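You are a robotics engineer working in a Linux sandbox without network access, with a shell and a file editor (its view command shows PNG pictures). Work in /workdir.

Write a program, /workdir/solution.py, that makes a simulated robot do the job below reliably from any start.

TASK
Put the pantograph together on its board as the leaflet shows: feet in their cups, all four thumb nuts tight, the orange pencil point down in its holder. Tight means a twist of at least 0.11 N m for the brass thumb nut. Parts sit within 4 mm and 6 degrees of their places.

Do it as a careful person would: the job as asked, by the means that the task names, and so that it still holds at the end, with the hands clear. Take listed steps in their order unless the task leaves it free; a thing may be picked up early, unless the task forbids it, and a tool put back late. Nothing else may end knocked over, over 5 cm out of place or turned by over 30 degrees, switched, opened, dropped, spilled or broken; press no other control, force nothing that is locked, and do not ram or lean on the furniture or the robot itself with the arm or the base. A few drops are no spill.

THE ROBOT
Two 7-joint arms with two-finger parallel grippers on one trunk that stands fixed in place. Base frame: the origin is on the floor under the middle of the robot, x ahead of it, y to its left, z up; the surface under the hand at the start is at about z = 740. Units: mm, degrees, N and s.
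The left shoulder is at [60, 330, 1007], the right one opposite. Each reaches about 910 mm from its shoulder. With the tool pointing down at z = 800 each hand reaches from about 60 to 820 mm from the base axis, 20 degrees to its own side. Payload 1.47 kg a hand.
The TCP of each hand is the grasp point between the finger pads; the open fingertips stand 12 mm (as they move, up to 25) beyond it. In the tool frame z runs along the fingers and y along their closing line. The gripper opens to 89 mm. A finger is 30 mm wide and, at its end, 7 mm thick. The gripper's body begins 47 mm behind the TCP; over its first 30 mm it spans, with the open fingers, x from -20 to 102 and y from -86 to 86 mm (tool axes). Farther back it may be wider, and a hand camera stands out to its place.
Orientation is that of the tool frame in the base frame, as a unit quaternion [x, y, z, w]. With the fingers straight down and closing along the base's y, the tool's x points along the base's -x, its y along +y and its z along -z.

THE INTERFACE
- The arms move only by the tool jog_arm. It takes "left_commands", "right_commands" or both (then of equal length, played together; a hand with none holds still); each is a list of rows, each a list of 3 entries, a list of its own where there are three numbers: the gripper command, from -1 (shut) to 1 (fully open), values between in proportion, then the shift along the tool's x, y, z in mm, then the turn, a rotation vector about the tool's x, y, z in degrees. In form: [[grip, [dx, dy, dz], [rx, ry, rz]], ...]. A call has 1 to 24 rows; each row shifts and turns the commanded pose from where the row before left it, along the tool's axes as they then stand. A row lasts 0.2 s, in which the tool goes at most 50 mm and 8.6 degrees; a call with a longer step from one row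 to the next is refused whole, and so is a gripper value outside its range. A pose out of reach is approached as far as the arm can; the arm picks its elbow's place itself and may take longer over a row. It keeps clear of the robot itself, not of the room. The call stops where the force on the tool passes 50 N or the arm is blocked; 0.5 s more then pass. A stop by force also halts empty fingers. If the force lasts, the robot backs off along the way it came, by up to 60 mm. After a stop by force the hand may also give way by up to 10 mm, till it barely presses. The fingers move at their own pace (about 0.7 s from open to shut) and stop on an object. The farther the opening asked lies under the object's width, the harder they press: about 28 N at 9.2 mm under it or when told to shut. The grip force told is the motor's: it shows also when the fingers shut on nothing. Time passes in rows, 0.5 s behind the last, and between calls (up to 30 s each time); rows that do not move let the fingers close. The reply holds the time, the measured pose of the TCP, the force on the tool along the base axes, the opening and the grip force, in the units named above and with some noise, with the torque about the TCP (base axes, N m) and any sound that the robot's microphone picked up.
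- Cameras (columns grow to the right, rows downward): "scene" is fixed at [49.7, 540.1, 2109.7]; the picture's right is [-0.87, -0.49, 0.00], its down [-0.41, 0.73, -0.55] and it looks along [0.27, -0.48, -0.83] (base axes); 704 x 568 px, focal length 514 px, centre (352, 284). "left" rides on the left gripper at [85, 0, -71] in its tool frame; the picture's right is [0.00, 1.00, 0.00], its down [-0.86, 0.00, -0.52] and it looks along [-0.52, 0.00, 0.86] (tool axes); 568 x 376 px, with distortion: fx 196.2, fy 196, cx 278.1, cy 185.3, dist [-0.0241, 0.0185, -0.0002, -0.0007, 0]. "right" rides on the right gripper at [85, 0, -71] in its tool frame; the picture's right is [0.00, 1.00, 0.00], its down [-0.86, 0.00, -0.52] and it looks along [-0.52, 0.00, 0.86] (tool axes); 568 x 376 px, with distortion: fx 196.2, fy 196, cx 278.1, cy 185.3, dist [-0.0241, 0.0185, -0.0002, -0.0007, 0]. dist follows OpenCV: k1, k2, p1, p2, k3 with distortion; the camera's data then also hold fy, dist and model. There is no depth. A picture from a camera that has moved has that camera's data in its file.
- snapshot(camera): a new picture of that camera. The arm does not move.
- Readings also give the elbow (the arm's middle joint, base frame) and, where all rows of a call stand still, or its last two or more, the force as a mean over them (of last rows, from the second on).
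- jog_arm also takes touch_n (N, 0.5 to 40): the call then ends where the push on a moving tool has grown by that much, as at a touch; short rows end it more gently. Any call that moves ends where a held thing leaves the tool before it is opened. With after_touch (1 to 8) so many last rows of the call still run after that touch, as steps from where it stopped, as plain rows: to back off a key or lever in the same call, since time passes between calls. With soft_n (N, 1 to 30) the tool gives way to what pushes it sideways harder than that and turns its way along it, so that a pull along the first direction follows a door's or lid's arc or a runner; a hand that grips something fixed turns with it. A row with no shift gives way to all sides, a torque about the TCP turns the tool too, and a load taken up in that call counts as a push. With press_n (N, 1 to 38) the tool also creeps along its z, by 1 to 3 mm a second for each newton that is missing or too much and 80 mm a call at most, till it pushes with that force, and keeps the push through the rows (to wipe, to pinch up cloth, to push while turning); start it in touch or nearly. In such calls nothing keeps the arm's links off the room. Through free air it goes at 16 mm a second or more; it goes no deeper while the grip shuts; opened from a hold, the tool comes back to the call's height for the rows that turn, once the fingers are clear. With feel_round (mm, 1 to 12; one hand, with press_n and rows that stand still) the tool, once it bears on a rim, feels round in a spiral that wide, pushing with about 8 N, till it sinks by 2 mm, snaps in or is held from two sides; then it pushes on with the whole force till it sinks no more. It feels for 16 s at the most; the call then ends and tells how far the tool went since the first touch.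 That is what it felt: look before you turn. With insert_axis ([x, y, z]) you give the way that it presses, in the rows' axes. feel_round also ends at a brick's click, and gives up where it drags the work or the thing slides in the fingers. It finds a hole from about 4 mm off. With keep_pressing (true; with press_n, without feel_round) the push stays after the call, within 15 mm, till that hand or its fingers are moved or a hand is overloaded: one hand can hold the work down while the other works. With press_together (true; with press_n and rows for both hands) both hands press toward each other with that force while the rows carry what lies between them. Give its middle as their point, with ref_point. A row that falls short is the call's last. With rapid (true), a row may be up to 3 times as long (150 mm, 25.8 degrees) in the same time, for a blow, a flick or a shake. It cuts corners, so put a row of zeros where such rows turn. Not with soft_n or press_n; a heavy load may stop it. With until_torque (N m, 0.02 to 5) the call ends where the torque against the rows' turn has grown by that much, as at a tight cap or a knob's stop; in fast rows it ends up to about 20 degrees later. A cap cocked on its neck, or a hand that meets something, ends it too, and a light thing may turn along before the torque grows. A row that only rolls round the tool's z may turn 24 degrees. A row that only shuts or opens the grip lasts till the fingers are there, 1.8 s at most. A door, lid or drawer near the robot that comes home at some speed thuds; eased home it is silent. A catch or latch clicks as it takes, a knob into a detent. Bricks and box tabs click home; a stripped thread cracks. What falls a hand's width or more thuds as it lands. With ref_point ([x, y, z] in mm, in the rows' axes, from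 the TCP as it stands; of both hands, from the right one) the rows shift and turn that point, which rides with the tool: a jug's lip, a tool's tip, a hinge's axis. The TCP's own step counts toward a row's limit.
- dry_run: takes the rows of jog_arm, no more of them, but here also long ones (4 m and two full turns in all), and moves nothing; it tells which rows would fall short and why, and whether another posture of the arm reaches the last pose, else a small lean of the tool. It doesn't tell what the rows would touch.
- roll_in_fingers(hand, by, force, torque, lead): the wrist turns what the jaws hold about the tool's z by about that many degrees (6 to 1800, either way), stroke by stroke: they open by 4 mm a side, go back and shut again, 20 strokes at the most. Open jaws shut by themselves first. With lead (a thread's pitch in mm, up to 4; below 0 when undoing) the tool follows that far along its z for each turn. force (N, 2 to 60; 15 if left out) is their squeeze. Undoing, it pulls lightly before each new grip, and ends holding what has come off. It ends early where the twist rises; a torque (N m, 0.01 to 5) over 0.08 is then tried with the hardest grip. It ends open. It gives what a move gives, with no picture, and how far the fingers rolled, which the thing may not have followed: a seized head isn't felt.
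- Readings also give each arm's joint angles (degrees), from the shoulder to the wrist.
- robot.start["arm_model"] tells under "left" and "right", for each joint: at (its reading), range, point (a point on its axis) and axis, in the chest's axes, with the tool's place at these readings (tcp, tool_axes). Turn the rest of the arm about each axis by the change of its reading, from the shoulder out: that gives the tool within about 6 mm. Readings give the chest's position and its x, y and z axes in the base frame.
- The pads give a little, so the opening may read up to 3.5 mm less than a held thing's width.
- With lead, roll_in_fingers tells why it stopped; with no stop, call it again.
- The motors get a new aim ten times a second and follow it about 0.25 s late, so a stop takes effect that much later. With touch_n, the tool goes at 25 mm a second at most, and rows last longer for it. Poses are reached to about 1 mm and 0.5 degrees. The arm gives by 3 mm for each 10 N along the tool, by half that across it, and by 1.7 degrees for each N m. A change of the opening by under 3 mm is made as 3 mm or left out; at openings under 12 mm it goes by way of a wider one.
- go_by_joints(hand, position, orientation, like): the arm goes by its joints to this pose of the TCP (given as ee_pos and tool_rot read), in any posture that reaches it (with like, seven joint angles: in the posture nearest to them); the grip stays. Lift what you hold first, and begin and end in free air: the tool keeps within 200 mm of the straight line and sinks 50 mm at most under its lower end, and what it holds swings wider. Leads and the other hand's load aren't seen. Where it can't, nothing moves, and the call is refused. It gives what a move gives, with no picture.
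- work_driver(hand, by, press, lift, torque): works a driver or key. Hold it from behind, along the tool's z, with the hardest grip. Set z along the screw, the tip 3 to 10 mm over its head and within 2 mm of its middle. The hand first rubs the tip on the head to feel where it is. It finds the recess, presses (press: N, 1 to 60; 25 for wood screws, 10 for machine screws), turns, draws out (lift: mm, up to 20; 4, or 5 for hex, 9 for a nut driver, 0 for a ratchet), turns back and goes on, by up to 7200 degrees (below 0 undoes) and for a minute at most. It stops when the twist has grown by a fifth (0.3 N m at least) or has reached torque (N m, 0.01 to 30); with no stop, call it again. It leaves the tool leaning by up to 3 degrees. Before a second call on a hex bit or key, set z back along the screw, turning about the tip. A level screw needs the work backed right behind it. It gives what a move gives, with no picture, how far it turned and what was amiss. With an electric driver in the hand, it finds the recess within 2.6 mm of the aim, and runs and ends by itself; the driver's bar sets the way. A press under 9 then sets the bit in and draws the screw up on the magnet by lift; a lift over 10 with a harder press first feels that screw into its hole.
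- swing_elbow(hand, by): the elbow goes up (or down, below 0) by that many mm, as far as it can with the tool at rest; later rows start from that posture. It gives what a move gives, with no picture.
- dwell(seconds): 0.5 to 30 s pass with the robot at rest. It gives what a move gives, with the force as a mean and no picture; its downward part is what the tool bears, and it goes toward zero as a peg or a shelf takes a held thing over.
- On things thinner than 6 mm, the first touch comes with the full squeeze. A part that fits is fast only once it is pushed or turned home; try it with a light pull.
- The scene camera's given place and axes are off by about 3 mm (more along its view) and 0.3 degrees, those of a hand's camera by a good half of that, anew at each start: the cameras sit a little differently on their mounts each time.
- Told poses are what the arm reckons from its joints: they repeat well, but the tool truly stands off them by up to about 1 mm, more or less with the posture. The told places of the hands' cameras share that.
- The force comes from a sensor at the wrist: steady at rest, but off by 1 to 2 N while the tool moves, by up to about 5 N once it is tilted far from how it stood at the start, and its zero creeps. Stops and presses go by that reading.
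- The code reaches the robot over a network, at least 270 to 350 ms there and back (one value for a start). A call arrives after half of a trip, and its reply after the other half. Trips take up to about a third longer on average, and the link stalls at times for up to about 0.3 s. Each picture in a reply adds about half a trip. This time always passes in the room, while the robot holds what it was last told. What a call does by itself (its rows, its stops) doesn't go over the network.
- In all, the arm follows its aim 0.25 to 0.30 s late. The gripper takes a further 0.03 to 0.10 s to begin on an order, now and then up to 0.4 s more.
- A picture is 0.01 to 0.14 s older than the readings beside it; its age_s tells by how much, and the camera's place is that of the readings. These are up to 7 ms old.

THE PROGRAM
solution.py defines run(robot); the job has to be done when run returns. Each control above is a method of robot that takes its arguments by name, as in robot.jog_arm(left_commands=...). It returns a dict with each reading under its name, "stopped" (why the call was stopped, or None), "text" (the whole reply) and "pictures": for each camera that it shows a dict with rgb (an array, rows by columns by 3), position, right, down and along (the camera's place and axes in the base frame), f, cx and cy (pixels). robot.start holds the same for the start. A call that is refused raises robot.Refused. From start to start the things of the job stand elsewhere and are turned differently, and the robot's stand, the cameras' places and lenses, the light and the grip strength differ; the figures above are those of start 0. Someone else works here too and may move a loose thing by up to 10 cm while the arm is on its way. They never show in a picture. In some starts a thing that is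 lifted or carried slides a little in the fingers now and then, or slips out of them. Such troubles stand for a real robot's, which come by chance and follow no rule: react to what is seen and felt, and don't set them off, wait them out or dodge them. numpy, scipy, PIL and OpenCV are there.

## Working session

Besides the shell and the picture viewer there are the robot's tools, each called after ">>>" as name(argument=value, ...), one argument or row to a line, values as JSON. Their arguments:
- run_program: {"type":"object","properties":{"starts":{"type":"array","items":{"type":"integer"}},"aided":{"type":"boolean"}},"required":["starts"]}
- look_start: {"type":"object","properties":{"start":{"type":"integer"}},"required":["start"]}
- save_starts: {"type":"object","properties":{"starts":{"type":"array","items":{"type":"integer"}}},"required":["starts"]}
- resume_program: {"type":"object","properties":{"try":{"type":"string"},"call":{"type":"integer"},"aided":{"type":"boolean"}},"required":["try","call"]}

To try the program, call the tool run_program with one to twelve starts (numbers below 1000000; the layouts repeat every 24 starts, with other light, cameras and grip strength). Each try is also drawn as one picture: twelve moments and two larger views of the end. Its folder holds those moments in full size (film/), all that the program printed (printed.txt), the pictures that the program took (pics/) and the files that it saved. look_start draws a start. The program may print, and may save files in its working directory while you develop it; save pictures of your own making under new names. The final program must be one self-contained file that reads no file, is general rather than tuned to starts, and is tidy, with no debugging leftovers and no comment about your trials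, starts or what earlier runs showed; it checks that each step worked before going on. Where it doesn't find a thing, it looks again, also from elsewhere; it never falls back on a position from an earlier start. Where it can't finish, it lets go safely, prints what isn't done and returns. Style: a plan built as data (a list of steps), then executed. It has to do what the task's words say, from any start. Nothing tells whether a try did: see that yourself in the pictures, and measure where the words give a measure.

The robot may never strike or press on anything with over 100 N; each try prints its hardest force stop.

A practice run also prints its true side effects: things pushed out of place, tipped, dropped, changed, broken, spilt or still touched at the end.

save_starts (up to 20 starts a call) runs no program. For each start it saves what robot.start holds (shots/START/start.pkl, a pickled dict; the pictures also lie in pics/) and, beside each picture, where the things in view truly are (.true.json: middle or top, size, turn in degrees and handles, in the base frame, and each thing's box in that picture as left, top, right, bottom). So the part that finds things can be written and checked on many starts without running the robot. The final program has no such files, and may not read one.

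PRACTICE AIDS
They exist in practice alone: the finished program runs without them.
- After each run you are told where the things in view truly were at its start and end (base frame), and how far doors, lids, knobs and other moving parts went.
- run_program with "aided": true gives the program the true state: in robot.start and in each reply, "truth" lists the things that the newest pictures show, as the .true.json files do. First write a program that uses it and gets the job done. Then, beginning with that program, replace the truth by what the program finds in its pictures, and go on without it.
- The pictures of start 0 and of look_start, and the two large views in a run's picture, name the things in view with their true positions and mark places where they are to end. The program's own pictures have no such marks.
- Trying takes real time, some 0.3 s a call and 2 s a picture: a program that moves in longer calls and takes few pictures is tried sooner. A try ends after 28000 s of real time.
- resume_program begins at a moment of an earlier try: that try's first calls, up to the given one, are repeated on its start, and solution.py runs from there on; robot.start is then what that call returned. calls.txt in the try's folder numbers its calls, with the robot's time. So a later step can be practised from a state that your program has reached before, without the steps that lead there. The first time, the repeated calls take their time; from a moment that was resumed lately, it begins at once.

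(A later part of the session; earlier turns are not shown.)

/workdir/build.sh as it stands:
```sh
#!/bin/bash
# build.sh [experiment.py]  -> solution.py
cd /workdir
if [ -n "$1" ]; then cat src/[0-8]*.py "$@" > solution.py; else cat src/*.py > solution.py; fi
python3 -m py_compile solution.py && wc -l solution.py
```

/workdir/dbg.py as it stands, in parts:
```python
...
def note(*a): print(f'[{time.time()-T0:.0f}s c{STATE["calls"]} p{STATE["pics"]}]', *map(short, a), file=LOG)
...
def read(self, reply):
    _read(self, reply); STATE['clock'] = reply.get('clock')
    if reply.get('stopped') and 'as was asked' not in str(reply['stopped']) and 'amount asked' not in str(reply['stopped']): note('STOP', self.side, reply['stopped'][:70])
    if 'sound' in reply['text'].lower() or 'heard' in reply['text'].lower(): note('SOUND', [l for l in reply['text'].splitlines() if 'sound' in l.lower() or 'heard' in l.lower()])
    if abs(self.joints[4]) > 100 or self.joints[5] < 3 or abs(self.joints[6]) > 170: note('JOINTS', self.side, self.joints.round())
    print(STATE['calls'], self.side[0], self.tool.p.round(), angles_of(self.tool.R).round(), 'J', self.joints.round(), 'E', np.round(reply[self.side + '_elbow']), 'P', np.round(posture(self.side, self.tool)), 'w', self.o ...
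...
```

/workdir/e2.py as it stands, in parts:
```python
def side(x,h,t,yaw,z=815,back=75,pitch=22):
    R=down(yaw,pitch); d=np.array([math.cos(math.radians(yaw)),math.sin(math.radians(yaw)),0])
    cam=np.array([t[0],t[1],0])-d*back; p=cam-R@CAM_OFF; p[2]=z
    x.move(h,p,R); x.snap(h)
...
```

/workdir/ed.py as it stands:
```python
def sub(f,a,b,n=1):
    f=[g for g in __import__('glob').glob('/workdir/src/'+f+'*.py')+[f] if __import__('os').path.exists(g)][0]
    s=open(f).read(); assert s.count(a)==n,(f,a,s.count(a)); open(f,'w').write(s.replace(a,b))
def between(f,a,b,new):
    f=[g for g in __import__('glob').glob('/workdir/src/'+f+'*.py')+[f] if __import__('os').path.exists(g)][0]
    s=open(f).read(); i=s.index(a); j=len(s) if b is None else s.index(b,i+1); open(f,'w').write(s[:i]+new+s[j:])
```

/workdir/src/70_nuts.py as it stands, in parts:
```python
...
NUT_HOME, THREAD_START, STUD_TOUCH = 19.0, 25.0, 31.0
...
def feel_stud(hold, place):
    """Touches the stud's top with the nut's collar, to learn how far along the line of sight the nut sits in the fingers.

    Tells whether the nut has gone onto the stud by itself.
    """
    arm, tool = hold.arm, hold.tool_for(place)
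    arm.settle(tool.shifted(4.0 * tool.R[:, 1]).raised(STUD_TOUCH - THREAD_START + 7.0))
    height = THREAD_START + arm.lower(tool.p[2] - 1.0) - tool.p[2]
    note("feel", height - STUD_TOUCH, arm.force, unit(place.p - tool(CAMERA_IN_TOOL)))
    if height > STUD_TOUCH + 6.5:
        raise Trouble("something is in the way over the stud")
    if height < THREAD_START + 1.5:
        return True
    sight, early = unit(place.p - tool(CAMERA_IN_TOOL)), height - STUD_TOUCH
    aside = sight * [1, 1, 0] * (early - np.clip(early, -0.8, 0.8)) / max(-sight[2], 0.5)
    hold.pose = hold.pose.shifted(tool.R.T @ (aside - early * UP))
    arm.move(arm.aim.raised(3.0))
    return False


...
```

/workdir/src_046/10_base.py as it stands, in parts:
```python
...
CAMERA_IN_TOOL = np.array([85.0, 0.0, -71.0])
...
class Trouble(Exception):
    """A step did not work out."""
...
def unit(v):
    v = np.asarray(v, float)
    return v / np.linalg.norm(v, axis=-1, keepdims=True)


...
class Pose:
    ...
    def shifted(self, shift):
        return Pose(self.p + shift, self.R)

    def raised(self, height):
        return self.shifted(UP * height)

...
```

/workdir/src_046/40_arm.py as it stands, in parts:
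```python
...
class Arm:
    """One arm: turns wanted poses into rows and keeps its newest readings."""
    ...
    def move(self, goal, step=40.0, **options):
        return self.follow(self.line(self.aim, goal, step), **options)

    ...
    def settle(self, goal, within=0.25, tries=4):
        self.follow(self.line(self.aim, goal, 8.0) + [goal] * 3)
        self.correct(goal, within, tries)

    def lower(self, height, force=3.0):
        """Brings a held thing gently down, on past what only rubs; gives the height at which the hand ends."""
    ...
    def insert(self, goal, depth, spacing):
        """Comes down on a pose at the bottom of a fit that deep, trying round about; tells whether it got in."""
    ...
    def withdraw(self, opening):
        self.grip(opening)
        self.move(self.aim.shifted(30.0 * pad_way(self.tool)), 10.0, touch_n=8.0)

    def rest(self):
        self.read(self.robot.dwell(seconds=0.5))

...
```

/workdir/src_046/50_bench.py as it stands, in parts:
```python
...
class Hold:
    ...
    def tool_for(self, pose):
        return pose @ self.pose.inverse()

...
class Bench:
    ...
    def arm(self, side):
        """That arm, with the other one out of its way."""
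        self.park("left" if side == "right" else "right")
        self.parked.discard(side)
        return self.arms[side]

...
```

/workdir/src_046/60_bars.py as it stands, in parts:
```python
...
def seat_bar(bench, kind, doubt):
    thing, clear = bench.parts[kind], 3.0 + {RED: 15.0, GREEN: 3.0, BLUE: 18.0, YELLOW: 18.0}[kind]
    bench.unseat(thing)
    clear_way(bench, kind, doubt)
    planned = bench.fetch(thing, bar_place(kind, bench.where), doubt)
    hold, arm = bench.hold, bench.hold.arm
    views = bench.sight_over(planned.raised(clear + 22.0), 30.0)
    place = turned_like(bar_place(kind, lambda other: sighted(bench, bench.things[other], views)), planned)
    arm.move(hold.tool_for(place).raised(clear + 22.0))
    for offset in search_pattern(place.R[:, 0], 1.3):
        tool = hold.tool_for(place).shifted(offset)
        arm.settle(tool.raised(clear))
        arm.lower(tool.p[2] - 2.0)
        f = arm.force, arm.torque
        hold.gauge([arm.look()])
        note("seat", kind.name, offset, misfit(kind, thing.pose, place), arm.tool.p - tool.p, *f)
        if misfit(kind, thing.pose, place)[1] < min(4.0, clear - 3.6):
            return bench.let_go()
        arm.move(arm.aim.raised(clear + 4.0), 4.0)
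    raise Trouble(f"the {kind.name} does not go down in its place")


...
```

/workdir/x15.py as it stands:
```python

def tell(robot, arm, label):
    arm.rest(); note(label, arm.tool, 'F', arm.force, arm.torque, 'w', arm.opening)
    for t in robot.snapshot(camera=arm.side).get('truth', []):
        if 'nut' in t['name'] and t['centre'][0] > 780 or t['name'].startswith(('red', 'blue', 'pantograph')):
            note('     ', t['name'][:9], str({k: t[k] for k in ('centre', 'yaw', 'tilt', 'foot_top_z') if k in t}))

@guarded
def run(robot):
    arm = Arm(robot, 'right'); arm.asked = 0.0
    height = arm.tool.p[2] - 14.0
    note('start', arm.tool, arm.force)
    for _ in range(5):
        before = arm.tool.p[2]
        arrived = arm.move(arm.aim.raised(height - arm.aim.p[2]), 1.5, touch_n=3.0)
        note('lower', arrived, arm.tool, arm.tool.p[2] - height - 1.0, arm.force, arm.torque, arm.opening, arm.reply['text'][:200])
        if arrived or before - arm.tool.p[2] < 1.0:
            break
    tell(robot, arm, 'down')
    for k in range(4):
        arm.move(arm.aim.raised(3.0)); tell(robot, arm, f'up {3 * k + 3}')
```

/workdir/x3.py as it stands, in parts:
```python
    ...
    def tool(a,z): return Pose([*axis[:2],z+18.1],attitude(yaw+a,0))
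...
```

```bash
cd /workdir && cp final_046.py solution.py; cut -c1-330 runs/047_start128/log.txt
```

```text
[2597s c0 p2] start <[803.3  59.3 828. ] y30.2 t140.1> [ 0.4  0.  -0.1]
[2602s c1 p2] lower False <[803.8  59.2 821.1] y30.2 t140.1> 6.10 [ 0.6 -0.1  0.9] [-0.04  0.09  0.04] 23.50 clock: 2121.7
left_ee_pos: [548.8, 489.9, 938.7]
left_tool_rot: [0.987, 0.156, 0.044, -0.003]
left_force: [-0.2, 0.7, 1.4]
left_ft_torque: [-0.08, 0.01, 0.0]
left_grip_width: 88.9
left_gripper_force: 
[2606s c2 p2] lower False <[803.9  59.3 821.1] y30.2 t140.1> 6.10 [ 0.5 -0.2  1.2] [-0.04  0.1   0.04] 23.50 clock: 2123.3
left_ee_pos: [548.8, 489.9, 938.7]
left_tool_rot: [0.987, 0.156, 0.044, -0.003]
left_force: [-0.2, 0.7, 1.4]
left_ft_torque: [-0.08, 0.02, 0.0]
left_grip_width: 88.9
left_gripper_force: 
[2611s c3 p2] down <[803.9  59.3 821.1] y30.2 t140.1> F [ 0.3 -0.2  0.6] [-0.04  0.11  0.03] w 23.50
[2612s c4 p2]       pantograp {'centre': [708.0, 46.0, 760.0], 'yaw': -88.0, 'tilt': 0, 'foot_top_z': [740.0, 781.0]}
[2612s c4 p2]       red panto {'centre': [724.0, 138.0, 771.0], 'yaw': -40.0, 'tilt': 0, 'foot_top_z': [752.0, 790.0]}
[2612s c4 p2]       blue pant {'centre': [729.0, -9.0, 772.0], 'yaw': -136.0, 'tilt': 0, 'foot_top_z': [752.0, 792.0]}
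[2612s c4 p2]       brass thu {'centre': [810.0, 63.0, 798.0], 'yaw': -100.0, 'tilt': 1, 'foot_top_z': [790.0, 806.0]}
[2612s c4 p2]       pantograp {'centre': [1001.0, 23.0, 873.0], 'yaw': -85.0, 'tilt': 0, 'foot_top_z': [740.0, 1005.0]}
[2617s c6 p2] up 3 <[803.8  59.4 823.8] y30.2 t140.1> F [ 0.3 -0.2 -0.2] [-0.04  0.11  0.03] w 23.50
[2618s c7 p2]       pantograp {'centre': [708.0, 46.0, 760.0], 'yaw': -88.0, 'tilt': 0, 'foot_top_z': [740.0, 781.0]}
[2618s c7 p2]       red panto {'centre': [724.0, 138.0, 771.0], 'yaw': -40.0, 'tilt': 0, 'foot_top_z': [752.0, 790.0]}
[2618s c7 p2]       blue pant {'centre': [729.0, -9.0, 772.0], 'yaw': -136.0, 'tilt': 0, 'foot_top_z': [752.0, 792.0]}
[2618s c7 p2]       brass thu {'centre': [810.0, 63.0, 801.0], 'yaw': -100.0, 'tilt': 1, 'foot_top_z': [793.0, 809.0]}
[2618s c7 p2]       pantograp {'centre': [1001.0, 23.0, 873.0], 'yaw': -85.0, 'tilt': 0, 'foot_top_z': [740.0, 1005.0]}
[2621s c9 p2] up 6 <[803.9  59.2 826.8] y30.2 t140.1> F [ 0.4  0.  -0.4] [-0.05  0.11  0.02] w 23.50
[2622s c10 p2]       pantograp {'centre': [708.0, 46.0, 760.0], 'yaw': -88.0, 'tilt': 0, 'foot_top_z': [740.0, 781.0]}
[2622s c10 p2]       red panto {'centre': [724.0, 138.0, 771.0], 'yaw': -40.0, 'tilt': 0, 'foot_top_z': [752.0, 790.0]}
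[2622s c10 p2]       blue pant {'centre': [729.0, -9.0, 772.0], 'yaw': -136.0, 'tilt': 0, 'foot_top_z': [752.0, 792.0]}
[2622s c10 p2]       brass thu {'centre': [810.0, 63.0, 804.0], 'yaw': -100.0, 'tilt': 1, 'foot_top_z': [796.0, 812.0]}
[2622s c10 p2]       pantograp {'centre': [1001.0, 23.0, 873.0], 'yaw': -85.0, 'tilt': 0, 'foot_top_z': [740.0, 1005.0]}
[2625s c12 p2] up 9 <[803.9  59.3 829.5] y30.2 t140.1> F [ 0.3 -0.1 -0.2] [-0.05  0.1   0.02] w 23.50
[2626s c13 p2]       pantograp {'centre': [708.0, 46.0, 760.0], 'yaw': -88.0, 'tilt': 0, 'foot_top_z': [740.0, 781.0]}
[2626s c13 p2]       red panto {'centre': [724.0, 138.0, 771.0], 'yaw': -40.0, 'tilt': 0, 'foot_top_z': [752.0, 790.0]}
[2626s c13 p2]       blue pant {'centre': [729.0, -9.0, 772.0], 'yaw': -136.0, 'tilt': 0, 'foot_top_z': [752.0, 792.0]}
[2626s c13 p2]       brass thu {'centre': [810.0, 63.0, 807.0], 'yaw': -100.0, 'tilt': 1, 'foot_top_z': [798.0, 815.0]}
[2626s c13 p2]       pantograp {'centre': [1001.0, 23.0, 873.0], 'yaw': -85.0, 'tilt': 0, 'foot_top_z': [740.0, 1005.0]}
[2630s c15 p2] up 12 <[803.6  59.2 832.5] y30.2 t140.1> F [ 0.2 -0.2 -0.4] [-0.03  0.08  0.03] w 23.50
[2630s c16 p2]       pantograp {'centre': [708.0, 46.0, 760.0], 'yaw': -88.0, 'tilt': 0, 'foot_top_z': [740.0, 781.0]}
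[2630s c16 p2]       red panto {'centre': [724.0, 138.0, 771.0], 'yaw': -40.0, 'tilt': 0, 'foot_top_z': [752.0, 790.0]}
[2630s c16 p2]       blue pant {'centre': [729.0, -9.0, 772.0], 'yaw': -136.0, 'tilt': 0, 'foot_top_z': [752.0, 792.0]}
[2630s c16 p2]       brass thu {'centre': [810.0, 63.0, 809.0], 'yaw': -100.0, 'tilt': 1, 'foot_top_z': [801.0, 818.0]}
[2630s c16 p2]       pantograp {'centre': [1001.0, 23.0, 873.0], 'yaw': -85.0, 'tilt': 0, 'foot_top_z': [740.0, 1005.0]}
```

```bash
cd /workdir && python3 - <<'E'
s=open('x15.py').read()
a=s.index('    height = arm.tool'); b=s.index("    tell(robot, arm, 'down')")
open('x16.py','w').write(s[:a]+"    note('start', arm.tool, arm.force, arm.torque, arm.opening, robot.start['text'][:1500].replace('\\n', ' | '))\n"+s[b:])
E
./build.sh src/90_plan.py dbg.py x16.py
```

```text
2111 solution.py
```

>>> resume_program(
  try="046_start128",
  call=1006,
  aided=true,
)

```text
start 128: the program ran to its end; ended at 2141 s after 14 calls; force stops 0; side effects: pg nut0 is still touched; picture: runs/048_start128/film.png
truly, at the start (base frame, mm): pantograph board middle [707.0, 46.0, 760.0], turned -88.0 degrees; red pantograph bar middle [700.0, 388.0, 768.0], turned 1.0 degrees; green pantograph bar middle [766.0, 276.0, 759.0], turned 175.0 degrees; blue pantograph bar middle [671.0, -199.0, 770.0], turned 1.0 degrees; yellow pantograph bar middle [672.0, -259.0, 773.0], turned 1.0 degrees; jumbo pencil middle [708.0, 449.0, 801.0], turned -89.0 degrees; brass thumb nut middle [826.0, -382.0, 748.0], turned -175.0 degrees; brass thumb nut middle [628.0, -359.0, 750.0], turned 51.0 degrees; brass thumb nut middle [586.0, -256.0, 757.0], turned -43.0 degrees; brass thumb nut middle [583.0, -305.0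, 757.0], turned -141.0 degrees; upper bar board middle [672.0, -259.0, 755.0], turned -89.0 degrees
truly, at the end (base frame, mm): pantograph board middle [708.0, 46.0, 760.0], turned -88.0 degrees; red pantograph bar middle [724.0, 137.0, 771.0], turned -40.0 degrees; green pantograph bar middle [687.0, 26.0, 771.0], turned -40.0 degrees; blue pantograph bar middle [729.0, -10.0, 772.0], turned -136.0 degrees; yellow pantograph bar middle [685.0, 99.0, 775.0], turned 44.0 degrees; jumbo pencil middle [708.0, 449.0, 801.0], turned -89.0 degrees; brass thumb nut middle [809.0, 64.0, 804.0], turned -100.0 degrees; brass thumb nut middle [724.0, 137.0, 786.0], turned -179.0 degrees; pantograph leaflet middle [1001.0, 23.0, 873.0], turned -85.0 degrees; lower bar board middle [700.0, 388.0, 765.0], turned -89.0 degrees; upper bar board middle [672.0, -259.0, 755.0], turned -89.0 degrees
```

```bash
cd /workdir && cp final_046.py solution.py; grep -v "1001.0" runs/048_start128/log.txt | cut -c1-900
```

```text
[19s c0 p2] start <[802.8  62.1 816.9] y29.9 t140.4> [-1.2  2.3  1.2] [0.01 0.16 0.04] 23.50 clock: 2126.0 | left_ee_pos: [548.7, 489.9, 938.7] | left_tool_rot: [0.987, 0.156, 0.044, -0.003] | left_force: [-0.2, 0.6, 1.3] | left_ft_torque: [-0.08, 0.02, 0.01] | left_grip_width: 88.9 | left_gripper_force: 0.1 | left_joint angles: [3.0, 7.0, -22.1, 115.3, 3.8, 53.3, -2.9] | left_elbow: [145.0, 345.1, 1292.2] | right_ee_pos: [802.8, 62.1, 816.9] | right_tool_rot: [0.909, 0.243, 0.327, -0.088] | right_force: [-1.2, 2.3, 1.2] | right_ft_torque: [0.01, 0.16, 0.04] | right_grip_width: 23.5 | right_gripper_force: 27.9 | right_joint angles: [15.4, 70.6, 23.6, 51.5, -35.6, 22.9, 14.3] | right_elbow: [336.2, -231.9, 1059.0] | right joints allow a turn about the tool's z of: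 [190.0, -200.0] | chest position: [-0.1, 0.1, 1007.0] | chest axes: [[1.0, 0.0, 0.0001], [0.0, 1.0, 0.0], [-0.0001, 0.0, 1.0]]
[24s c1 p2] down <[802.4  62.1 815.9] y29.9 t140.4> F [-0.6  2.7  0. ] [0.   0.12 0.04] w 23.50
[26s c2 p2]       pantograp {'centre': [708.0, 46.0, 760.0], 'yaw': -88.0, 'tilt': 0, 'foot_top_z': [740.0, 781.0]}
[26s c2 p2]       red panto {'centre': [725.0, 137.0, 771.0], 'yaw': -40.0, 'tilt': 0, 'foot_top_z': [752.0, 790.0]}
[26s c2 p2]       blue pant {'centre': [729.0, -10.0, 772.0], 'yaw': -136.0, 'tilt': 0, 'foot_top_z': [752.0, 792.0]}
[26s c2 p2]       brass thu {'centre': [809.0, 66.0, 793.0], 'yaw': -100.0, 'tilt': 1, 'foot_top_z': [785.0, 801.0]}
[36s c4 p2] up 3 <[802.6  61.7 817.5] y29.9 t140.5> F [-0.1  2.8 -0.7] [0.02 0.14 0.04] w 23.50
[38s c5 p2]       pantograp {'centre': [708.0, 46.0, 760.0], 'yaw': -88.0, 'tilt': 0, 'foot_top_z': [740.0, 781.0]}
[38s c5 p2]       red panto {'centre': [724.0, 137.0, 771.0], 'yaw': -40.0, 'tilt': 0, 'foot_top_z': [752.0, 790.0]}
[38s c5 p2]       blue pant {'centre': [729.0, -10.0, 772.0], 'yaw': -136.0, 'tilt': 0, 'foot_top_z': [752.0, 792.0]}
[38s c5 p2]       brass thu {'centre': [809.0, 66.0, 794.0], 'yaw': -100.0, 'tilt': 1, 'foot_top_z': [786.0, 803.0]}
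[46s c7 p2] up 6 <[803.1  60.4 821.3] y29.9 t140.6> F [ 0.5 -0.1 -0.3] [-0.05  0.12  0.04] w 23.50
[47s c8 p2]       pantograp {'centre': [708.0, 46.0, 760.0], 'yaw': -88.0, 'tilt': 0, 'foot_top_z': [740.0, 781.0]}
[47s c8 p2]       red panto {'centre': [724.0, 137.0, 771.0], 'yaw': -40.0, 'tilt': 0, 'foot_top_z': [752.0, 790.0]}
[47s c8 p2]       blue pant {'centre': [729.0, -10.0, 772.0], 'yaw': -136.0, 'tilt': 0, 'foot_top_z': [752.0, 792.0]}
[47s c8 p2]       brass thu {'centre': [809.0, 64.0, 798.0], 'yaw': -100.0, 'tilt': 1, 'foot_top_z': [790.0, 806.0]}
[50s c10 p2] up 9 <[803.   60.5 823.9] y29.9 t140.6> F [ 0.4 -0.1 -0.3] [-0.05  0.12  0.03] w 23.50
[51s c11 p2]       pantograp {'centre': [708.0, 46.0, 760.0], 'yaw': -88.0, 'tilt': 0, 'foot_top_z': [740.0, 781.0]}
[51s c11 p2]       red panto {'centre': [724.0, 137.0, 771.0], 'yaw': -40.0, 'tilt': 0, 'foot_top_z': [752.0, 790.0]}
[51s c11 p2]       blue pant {'centre': [729.0, -10.0, 772.0], 'yaw': -136.0, 'tilt': 0, 'foot_top_z': [752.0, 792.0]}
[51s c11 p2]       brass thu {'centre': [809.0, 64.0, 801.0], 'yaw': -100.0, 'tilt': 1, 'foot_top_z': [793.0, 809.0]}
[55s c13 p2] up 12 <[803.   60.5 826.9] y29.9 t140.6> F [0.4 0.  0. ] [-0.07  0.13  0.03] w 23.50
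[56s c14 p2]       pantograp {'centre': [708.0, 46.0, 760.0], 'yaw': -88.0, 'tilt': 0, 'foot_top_z': [740.0, 781.0]}
[56s c14 p2]       red panto {'centre': [724.0, 137.0, 771.0], 'yaw': -40.0, 'tilt': 0, 'foot_top_z': [752.0, 790.0]}
[56s c14 p2]       blue pant {'centre': [729.0, -10.0, 772.0], 'yaw': -136.0, 'tilt': 0, 'foot_top_z': [752.0, 792.0]}
[56s c14 p2]       brass thu {'centre': [809.0, 64.0, 804.0], 'yaw': -100.0, 'tilt': 1, 'foot_top_z': [796.0, 812.0]}
```

```bash
cd /workdir; python3 - <<'E'
s=open('x15.py').read()
a=s.index('@guarded')
open('x17.py','w').write(s[:a]+'''
@guarded
def run(robot):
    arm = Arm(robot, 'right'); arm.asked = 0.0
    start = arm.tool; note('y', start.R[:, 1])
    for extra in (5.0, 4.0, 3.0, 2.0, 1.0, 0.5, 0.0, -0.5, -1.0, -1.5, -2.0, -2.5):
        over = start.shifted(extra * start.R[:, 1])
        arm.settle(over); at = arm.tool.p
        left = arm.lower(start.p[2] - 14.0) - (start.p[2] - 13.0)
        left2 = arm.lower(start.p[2] - 14.0) - (start.p[2] - 13.0)
        note('aside', 4.0 + extra, 'left', left, left2, 'slid', (arm.tool.p - at) @ start.R[:, 1], arm.force)
        if left2 < 3.6 and extra < 2.5:
            tell(robot, arm, 'in'); arm.withdraw(34.0); tell(robot, arm, 'released'); return
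        arm.move(arm.aim.raised(start.p[2] - arm.aim.p[2]), 4.0)
''')
E
./build.sh src/90_plan.py dbg.py x17.py
```

```text
2118 solution.py
```

>>> resume_program(
  try="046_start128",
  call=1003,
  aided=true,
)

```text
start 128: the program ran to its end; ended at 2314 s after 109 calls; force stops 0; side effects: none; picture: runs/049_start128/film.png
truly, at the start (base frame, mm): pantograph board middle [707.0, 46.0, 760.0], turned -88.0 degrees; red pantograph bar middle [700.0, 388.0, 768.0], turned 1.0 degrees; green pantograph bar middle [766.0, 276.0, 759.0], turned 175.0 degrees; blue pantograph bar middle [671.0, -199.0, 770.0], turned 1.0 degrees; yellow pantograph bar middle [672.0, -259.0, 773.0], turned 1.0 degrees; jumbo pencil middle [708.0, 449.0, 801.0], turned -89.0 degrees; brass thumb nut middle [826.0, -382.0, 748.0], turned -175.0 degrees; brass thumb nut middle [628.0, -359.0, 750.0], turned 51.0 degrees; brass thumb nut middle [586.0, -256.0, 757.0], turned -43.0 degrees; brass thumb nut middle [583.0, -305.0, 757.0], turned -141.0 degrees; upper bar board middle [672.0, -259.0, 755.0], turned -89.0 degrees
truly, at the end (base frame, mm): pantograph board middle [707.0, 45.0, 760.0], turned -88.0 degrees; red pantograph bar middle [724.0, 137.0, 771.0], turned -40.0 degrees; green pantograph bar middle [687.0, 26.0, 771.0], turned -40.0 degrees; blue pantograph bar middle [728.0, -10.0, 772.0], turned -136.0 degrees; yellow pantograph bar middle [684.0, 99.0, 775.0], turned 44.0 degrees; jumbo pencil middle [708.0, 449.0, 801.0], turned -89.0 degrees; brass thumb nut middle [808.0, 66.0, 792.0], turned -101.0 degrees; brass thumb nut middle [724.0, 137.0, 786.0], turned -179.0 degrees; pantograph leaflet middle [1001.0,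 23.0, 873.0], turned -85.0 degrees; lower bar board middle [700.0, 388.0, 765.0], turned -89.0 degrees; upper bar board middle [672.0, -259.0, 755.0], turned -89.0 degrees
```

```bash
cd /workdir && cp final_046.py solution.py; grep -v "1001.0" runs/049_start128/log.txt | cut -c1-200
```

```text
[1s c0 p2] y [ 0.5  -0.86 -0.  ]
[26s c8 p2] aside 9.00 left 1.30 1.30 slid 0.08 [-0.2 -0.6  3. ]
[54s c17 p2] aside 8.00 left 6.00 6.00 slid -0.09 [ 0.6 -0.1  1.1]
[79s c24 p2] aside 7.00 left 6.00 5.90 slid 0.09 [ 0.8 -0.2  1.3]
[109s c33 p2] aside 6.00 left 6.00 6.00 slid 0.11 [0.4 0.1 1. ]
[141s c41 p2] aside 5.00 left 5.80 5.80 slid 0.23 [0.7 0.2 1.1]
[172s c50 p2] aside 4.50 left 6.00 6.00 slid 0.42 [0.8 0.  1. ]
[203s c59 p2] aside 4.00 left 5.70 5.70 slid 0.08 [0.6 0.  0.8]
[241s c68 p2] aside 3.50 left 5.80 5.80 slid 0.60 [ 0.5 -0.1  0.9]
[274s c75 p2] aside 3.00 left 5.70 5.70 slid -0.04 [ 0.7 -0.1  1.1]
[311s c84 p2] aside 2.50 left 5.70 5.70 slid -0.04 [ 0.6 -0.1  1. ]
[345s c93 p2] aside 2.00 left 5.60 5.60 slid -0.10 [0.8 0.2 0.8]
[388s c103 p2] aside 1.50 left 1.20 1.20 slid -1.03 [ 2.7  3.4 -1.3]
[394s c104 p2] in <[801.2  62.2 816.2] y31.2 t139.8> F [ 2.8  3.3 -1.1] [-0.07  0.03  0.05] w 23.50
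[397s c105 p2]       pantograp {'centre': [707.0, 45.0, 760.0], 'yaw': -88.0, 'tilt': 0, 'foot_top_z': [740.0, 781.0]}
[397s c105 p2]       red panto {'centre': [724.0, 137.0, 772.0], 'yaw': -40.0, 'tilt': 0, 'foot_top_z': [752.0, 791.0]}
[397s c105 p2]       blue pant {'centre': [728.0, -10.0, 773.0], 'yaw': -136.0, 'tilt': 0, 'foot_top_z': [752.0, 793.0]}
[397s c105 p2]       brass thu {'centre': [808.0, 66.0, 793.0], 'yaw': -101.0, 'tilt': 0, 'foot_top_z': [785.0, 801.0]}
[408s c108 p2] released <[802.   61.1 847.3] y30.8 t139.9> F [ 0.5 -0.1  0.1] [-0.04  0.13  0.04] w 33.70
[408s c109 p2]       pantograp {'centre': [707.0, 45.0, 760.0], 'yaw': -88.0, 'tilt': 0, 'foot_top_z': [740.0, 781.0]}
[408s c109 p2]       red panto {'centre': [724.0, 137.0, 771.0], 'yaw': -40.0, 'tilt': 0, 'foot_top_z': [752.0, 790.0]}
[408s c109 p2]       blue pant {'centre': [728.0, -10.0, 772.0], 'yaw': -136.0, 'tilt': 0, 'foot_top_z': [752.0, 792.0]}
[408s c109 p2]       brass thu {'centre': [808.0, 66.0, 792.0], 'yaw': -101.0, 'tilt': 0, 'foot_top_z': [784.0, 800.0]}
```

```bash
cd /workdir && python3 - <<'E'
from ed import *
sub('70','tool.shifted(4.0 * tool.R[:, 1])','tool.shifted(5.0 * tool.R[:, 1])')
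sub('70','''    height = THREAD_START + arm.lower(tool.p[2] - 1.0) - tool.p[2]
    note("feel", height - STUD_TOUCH, arm.force, unit(place.p - tool(CAMERA_IN_TOOL)))
    if height > STUD_TOUCH + 6.5:
        raise Trouble("something is in the way over the stud")
    if height < THREAD_START + 1.5:
        return True
    sight, early = unit(place.p - tool(CAMERA_IN_TOOL)), height - STUD_TOUCH
''','''    early = arm.lower(tool.p[2] - 1.0) - tool.p[2] - (STUD_TOUCH - THREAD_START)
    note("feel", early, arm.force, unit(place.p - tool(CAMERA_IN_TOOL)))
    if early > 6.5:
        raise Trouble("something is in the way over the stud")
    if early < -2.4:
        return True
    sight, early = unit(place.p - tool(CAMERA_IN_TOOL)), max(early, -1.0)
''')
E
sed -n 14,52p src/70*
```

```text
def feel_stud(hold, place):
    """Touches the stud's top with the nut's collar, to learn how far along the line of sight the nut sits in the fingers.

    Tells whether the nut has gone onto the stud by itself.
    """
    arm, tool = hold.arm, hold.tool_for(place)
    arm.settle(tool.shifted(5.0 * tool.R[:, 1]).raised(STUD_TOUCH - THREAD_START + 7.0))
    early = arm.lower(tool.p[2] - 1.0) - tool.p[2] - (STUD_TOUCH - THREAD_START)
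    note("feel", early, arm.force, unit(place.p - tool(CAMERA_IN_TOOL)))
    if early > 6.5:
        raise Trouble("something is in the way over the stud")
    if early < -2.4:
        return True
    sight, early = unit(place.p - tool(CAMERA_IN_TOOL)), max(early, -1.0)
    aside = sight * [1, 1, 0] * (early - np.clip(early, -0.8, 0.8)) / max(-sight[2], 0.5)
    hold.pose = hold.pose.shifted(tool.R.T @ (aside - early * UP))
    arm.move(arm.aim.raised(3.0))
    return False


def start_nut(bench, kind, x, doubt):
    if (kind, x) in bench.fitted and any(nut_on_stud(bench, kind, x, look) for look in range(2)):
        return
    bench.unseat(bench.fitted.get((kind, x)))
    place = on_stud(bench.where(kind), x, THREAD_START)
    thing = bench.fitted[kind, x] = bench.loose_nut(place.p, doubt)
    planned = bench.fetch(thing, place, doubt)
    hold = bench.hold
    shift = bench.board_shift(bench.sight_over(planned.raised(24.0), 26.0)) or Pose()
    note("shift", shift(place.p) - place.p)
    place = Pose(shift(place.p), planned.R)
    hold.arm.move(hold.tool_for(place).raised(24.0))
    if not feel_stud(hold, place) and not hold.arm.insert(hold.tool_for(place), STUD_TOUCH - THREAD_START, 1.2):
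        raise Trouble("the nut does not go onto its stud")
    bench.let_go()
```

```bash
cd /workdir && python3 - <<'E'
from ed import *
sub('70','''def start_nut(''','''def caught(arm, goal):
    """Whether the held nut has the stud in it, whatever its height says: it then resists a small move to either side."""
    across, pushes = goal.R[:, 1], []
    arm.settle(goal.raised(arm.aim.p[2] - goal.p[2]))
    arm.lower(goal.p[2])
    low = arm.aim
    for way in (-1.8, 1.8, 0.0):
        arm.move(low.shifted(way * across), 1.0)
        arm.rest()
        pushes.append(across @ arm.force)
    note("caught", pushes)
    return pushes[0] - pushes[1] > 2.5


def start_nut(''')
sub('70','''    hold = bench.hold
    shift =''','''    hold, arm = bench.hold, bench.hold.arm
    shift =''')
sub('70','''    hold.arm.move(hold.tool_for(place).raised(24.0))
    if not feel_stud(hold, place) and not hold.arm.insert(hold.tool_for(place), STUD_TOUCH - THREAD_START, 1.2):
        raise Trouble("the nut does not go onto its stud")
''','''    arm.move(hold.tool_for(place).raised(24.0))
    if not feel_stud(hold, place):
        tool = hold.tool_for(place)
        if not arm.insert(tool, STUD_TOUCH - THREAD_START, 1.2) and not caught(arm, tool):
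            raise Trouble("the nut does not go onto its stud")
''')
s=open('x15.py').read()
a=s.index('@guarded')
open('x17.py','w').write(s[:a].replace("'red', 'blue',","'red', 'blue', 'green',")+'''
@guarded
def run(robot):
    arm = Arm(robot, 'right'); arm.asked = 0.0
    start = arm.tool; centre = start.shifted(-4.0 * start.R[:, 1]).raised(-13.0)
    for off in ([0, 5.0, 0], [0, 3.0, 0], [4.0, 0, 0]):
        goal = centre.shifted(off[0] * unit(start.R[:, 0] * [1, 1, 0]) + off[1] * start.R[:, 1])
        arm.move(goal.raised(10.0)); note('MISS', off, caught(arm, goal)); arm.move(arm.aim.raised(5.0))
    wrong = centre.raised(-4.1)
    note('INSERT', arm.insert(wrong, 6.0, 1.2)); tell(robot, arm, 'after')
    note('CAUGHT', caught(arm, wrong)); tell(robot, arm, 'caught')
    arm.withdraw(34.0); tell(robot, arm, 'released')
''')
E
./build.sh src/90_plan.py dbg.py x17.py
```

```text
2132 solution.py
```

>>> resume_program(
  try="046_start128",
  call=1003,
  aided=true,
)

```text
start 128: the program ran to its end; ended at 2389 s after 158 calls; force stops 0; side effects: none; picture: runs/050_start128/film.png
truly, at the start (base frame, mm): pantograph board middle [707.0, 46.0, 760.0], turned -88.0 degrees; red pantograph bar middle [700.0, 388.0, 768.0], turned 1.0 degrees; green pantograph bar middle [766.0, 276.0, 759.0], turned 175.0 degrees; blue pantograph bar middle [671.0, -199.0, 770.0], turned 1.0 degrees; yellow pantograph bar middle [672.0, -259.0, 773.0], turned 1.0 degrees; jumbo pencil middle [708.0, 449.0, 801.0], turned -89.0 degrees; brass thumb nut middle [826.0, -382.0, 748.0], turned -175.0 degrees; brass thumb nut middle [628.0, -359.0, 750.0], turned 51.0 degrees; brass thumb nut middle [586.0, -256.0, 757.0], turned -43.0 degrees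; brass thumb nut middle [583.0, -305.0, 757.0], turned -141.0 degrees; upper bar board middle [672.0, -259.0, 755.0], turned -89.0 degrees
truly, at the end (base frame, mm): pantograph board middle [709.0, 46.0, 760.0], turned -88.0 degrees; red pantograph bar middle [725.0, 138.0, 771.0], turned -40.0 degrees; green pantograph bar middle [689.0, 27.0, 771.0], turned -40.0 degrees; blue pantograph bar middle [731.0, -9.0, 772.0], turned -135.0 degrees; yellow pantograph bar middle [686.0, 100.0, 775.0], turned 45.0 degrees; jumbo pencil middle [708.0, 449.0, 801.0], turned -89.0 degrees; brass thumb nut middle [809.0, 68.0, 792.0], turned -105.0 degrees; brass thumb nut middle [725.0, 138.0, 786.0], turned -179.0 degrees; pantograph leaflet middle [1001.0, 23.0, 873.0], turned -85.0 degrees; lower bar board middle [700.0, 388.0, 765.0], turned -89.0 degrees; upper bar board middle [672.0, -259.0, 755.0], turned -89.0 degrees
```

```bash
cd /workdir && cp final_046.py solution.py; grep -v "1001.0" runs/050_start128/log.txt | cut -c1-200
```

```text
[59s c14 p2] caught (0.32 0.29 0.03)
[59s c14 p2] MISS (0 5.00 0) False
[107s c29 p2] caught (0.20 0.20 -0.11)
[107s c29 p2] MISS (0 3.00 0) False
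[169s c44 p2] caught (0.29 0.25 -0.02)
[169s c44 p2] MISS (4.00 0 0) False
[210s c52 p2] insert [0. 0. 0.] 3.99 [0.62 0.05 3.99] [1.  0.5 1. ]
[277s c60 p2] insert [-1.04 -0.6   0.  ] 4.09 [-0.08 -0.15  4.09] [ 5.9  1.2 -0.1]
[342s c68 p2] insert [1.04 0.6  0.  ] 4.09 [2.62 0.75 4.09] [-3.  -0.9 -0.6]
[412s c77 p2] insert [ 0.6  -1.04  0.  ] 3.89 [1.82 0.05 3.89] [ 1.   2.8 -1.5]
[474s c85 p2] insert [-0.6   1.04  0.  ] 3.99 [0.92 1.15 3.99] [0.9 0.1 0.6]
[551s c95 p2] insert [-2.07 -1.21  0.  ] 3.89 [-0.28 -0.15  3.89] [3.2 2.8 0.7]
[610s c103 p2] insert [2.07 1.21 0.  ] 4.19 [3.02 1.15 4.19] [-0.4 -0.4 -0.1]
[675s c112 p2] insert [-1.64  0.43  0.  ] 3.89 [-0.18  2.05  3.89] [1.2 0.6 1.1]
[725s c120 p2] insert [ 1.64 -0.43  0.  ] 4.39 [ 2.82 -0.75  4.39] [ 0.1  2.9 -0.9]
[782s c128 p2] insert [0.43 1.64 0.  ] 4.19 [1.32 1.65 4.19] [ 1.2 -0.5  0.8]
[852s c136 p2] insert [-0.43 -1.64 -0.  ] 6.39 [0.52 0.25 6.39] [2.7 2.6 0.2]
[859s c137 p2] INSERT False
[866s c138 p2] after <[801.4  62.5 819.9] y30.2 t140.0> F [-0.2  0.6 -2.7] [-0.11  0.03  0.07] w 23.10
[869s c139 p2]       pantograp {'centre': [709.0, 46.0, 760.0], 'yaw': -88.0, 'tilt': 0, 'foot_top_z': [740.0, 781.0]}
[869s c139 p2]       red panto {'centre': [724.0, 138.0, 774.0], 'yaw': -40.0, 'tilt': 2, 'foot_top_z': [752.0, 795.0]}
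[869s c139 p2]       green pan {'centre': [688.0, 26.0, 772.0], 'yaw': -40.0, 'tilt': 2, 'foot_top_z': [752.0, 793.0]}
[869s c139 p2]       blue pant {'centre': [730.0, -9.0, 775.0], 'yaw': -136.0, 'tilt': 2, 'foot_top_z': [752.0, 797.0]}
[869s c139 p2]       brass thu {'centre': [808.0, 67.0, 797.0], 'yaw': -105.0, 'tilt': 2, 'foot_top_z': [788.0, 805.0]}
[981s c152 p2] caught (1.78 -0.69 -0.36)
[981s c152 p2] CAUGHT False
[988s c153 p2] caught <[801.5  62.6 817.3] y29.9 t140.1> F [3.3 2.3 0.6] [-0.07  0.12  0.05] w 23.10
[990s c154 p2]       pantograp {'centre': [709.0, 46.0, 760.0], 'yaw': -88.0, 'tilt': 0, 'foot_top_z': [740.0, 781.0]}
[990s c154 p2]       red panto {'centre': [724.0, 138.0, 772.0], 'yaw': -40.0, 'tilt': 1, 'foot_top_z': [752.0, 792.0]}
[990s c154 p2]       green pan {'centre': [688.0, 26.0, 772.0], 'yaw': -40.0, 'tilt': 1, 'foot_top_z': [752.0, 791.0]}
[990s c154 p2]       blue pant {'centre': [730.0, -9.0, 773.0], 'yaw': -136.0, 'tilt': 1, 'foot_top_z': [752.0, 794.0]}
[990s c154 p2]       brass thu {'centre': [808.0, 67.0, 794.0], 'yaw': -105.0, 'tilt': 1, 'foot_top_z': [786.0, 802.0]}
[1000s c157 p2] released <[801.2  62.9 846.6] y30.1 t140.5> F [ 0.6 -0.1  0.1] [-0.04  0.13  0.05] w 33.70
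[1001s c158 p2]       pantograp {'centre': [709.0, 46.0, 760.0], 'yaw': -88.0, 'tilt': 0, 'foot_top_z': [740.0, 781.0]}
[1001s c158 p2]       red panto {'centre': [725.0, 138.0, 771.0], 'yaw': -40.0, 'tilt': 0, 'foot_top_z': [752.0, 790.0]}
[1001s c158 p2]       green pan {'centre': [689.0, 27.0, 771.0], 'yaw': -40.0, 'tilt': 0, 'foot_top_z': [752.0, 790.0]}
[1001s c158 p2]       blue pant {'centre': [731.0, -9.0, 772.0], 'yaw': -135.0, 'tilt': 0, 'foot_top_z': [752.0, 792.0]}
[1001s c158 p2]       brass thu {'centre': [809.0, 68.0, 792.0], 'yaw': -105.0, 'tilt': 0, 'foot_top_z': [784.0, 800.0]}
```

```bash
cd /workdir && python3 - <<'E'
from ed import *
sub('70','pushes[0] - pushes[1] > 2.5','pushes[0] - pushes[1] > 1.2')
E
rm -rf src_051; cp -r src src_051; python3 final.py; cp solution.py final_051.py; diff final_046.py final_051.py
```

```text
2011 lines; longest 130 ; over 130: 0 ; over 120: 44
unused local survey doubt
unused local surveyed look
unknown set()
1740,1742c1740,1742
<     arm.settle(tool.shifted(4.0 * tool.R[:, 1]).raised(STUD_TOUCH - THREAD_START + 7.0))
<     height = THREAD_START + arm.lower(tool.p[2] - 1.0) - tool.p[2]
<     if height > STUD_TOUCH + 6.5:
---
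>     arm.settle(tool.shifted(5.0 * tool.R[:, 1]).raised(STUD_TOUCH - THREAD_START + 7.0))
>     early = arm.lower(tool.p[2] - 1.0) - tool.p[2] - (STUD_TOUCH - THREAD_START)
>     if early > 6.5:
1744c1744
<     if height < THREAD_START + 1.5:
---
>     if early < -2.4:
1746c1746
<     sight, early = unit(place.p - tool(CAMERA_IN_TOOL)), height - STUD_TOUCH
---
>     sight, early = unit(place.p - tool(CAMERA_IN_TOOL)), max(early, -1.0)
1752a1753,1765
> def caught(arm, goal):
>     """Whether the held nut has the stud in it, whatever its height says: it then resists a small move to either side."""
>     across, pushes = goal.R[:, 1], []
>     arm.settle(goal.raised(arm.aim.p[2] - goal.p[2]))
>     arm.lower(goal.p[2])
>     low = arm.aim
>     for way in (-1.8, 1.8, 0.0):
>         arm.move(low.shifted(way * across), 1.0)
>         arm.rest()
>         pushes.append(across @ arm.force)
>     return pushes[0] - pushes[1] > 1.2
> 
> 
1760c1773
<     hold = bench.hold
---
>     hold, arm = bench.hold, bench.hold.arm
1763,1765c1776,1780
<     hold.arm.move(hold.tool_for(place).raised(24.0))
<     if not feel_stud(hold, place) and not hold.arm.insert(hold.tool_for(place), STUD_TOUCH - THREAD_START, 1.2):
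<         raise Trouble("the nut does not go onto its stud")
---
>     arm.move(hold.tool_for(place).raised(24.0))
>     if not feel_stud(hold, place):
>         tool = hold.tool_for(place)
>         if not arm.insert(tool, STUD_TOUCH - THREAD_START, 1.2) and not caught(arm, tool):
>             raise Trouble("the nut does not go onto its stud")
```

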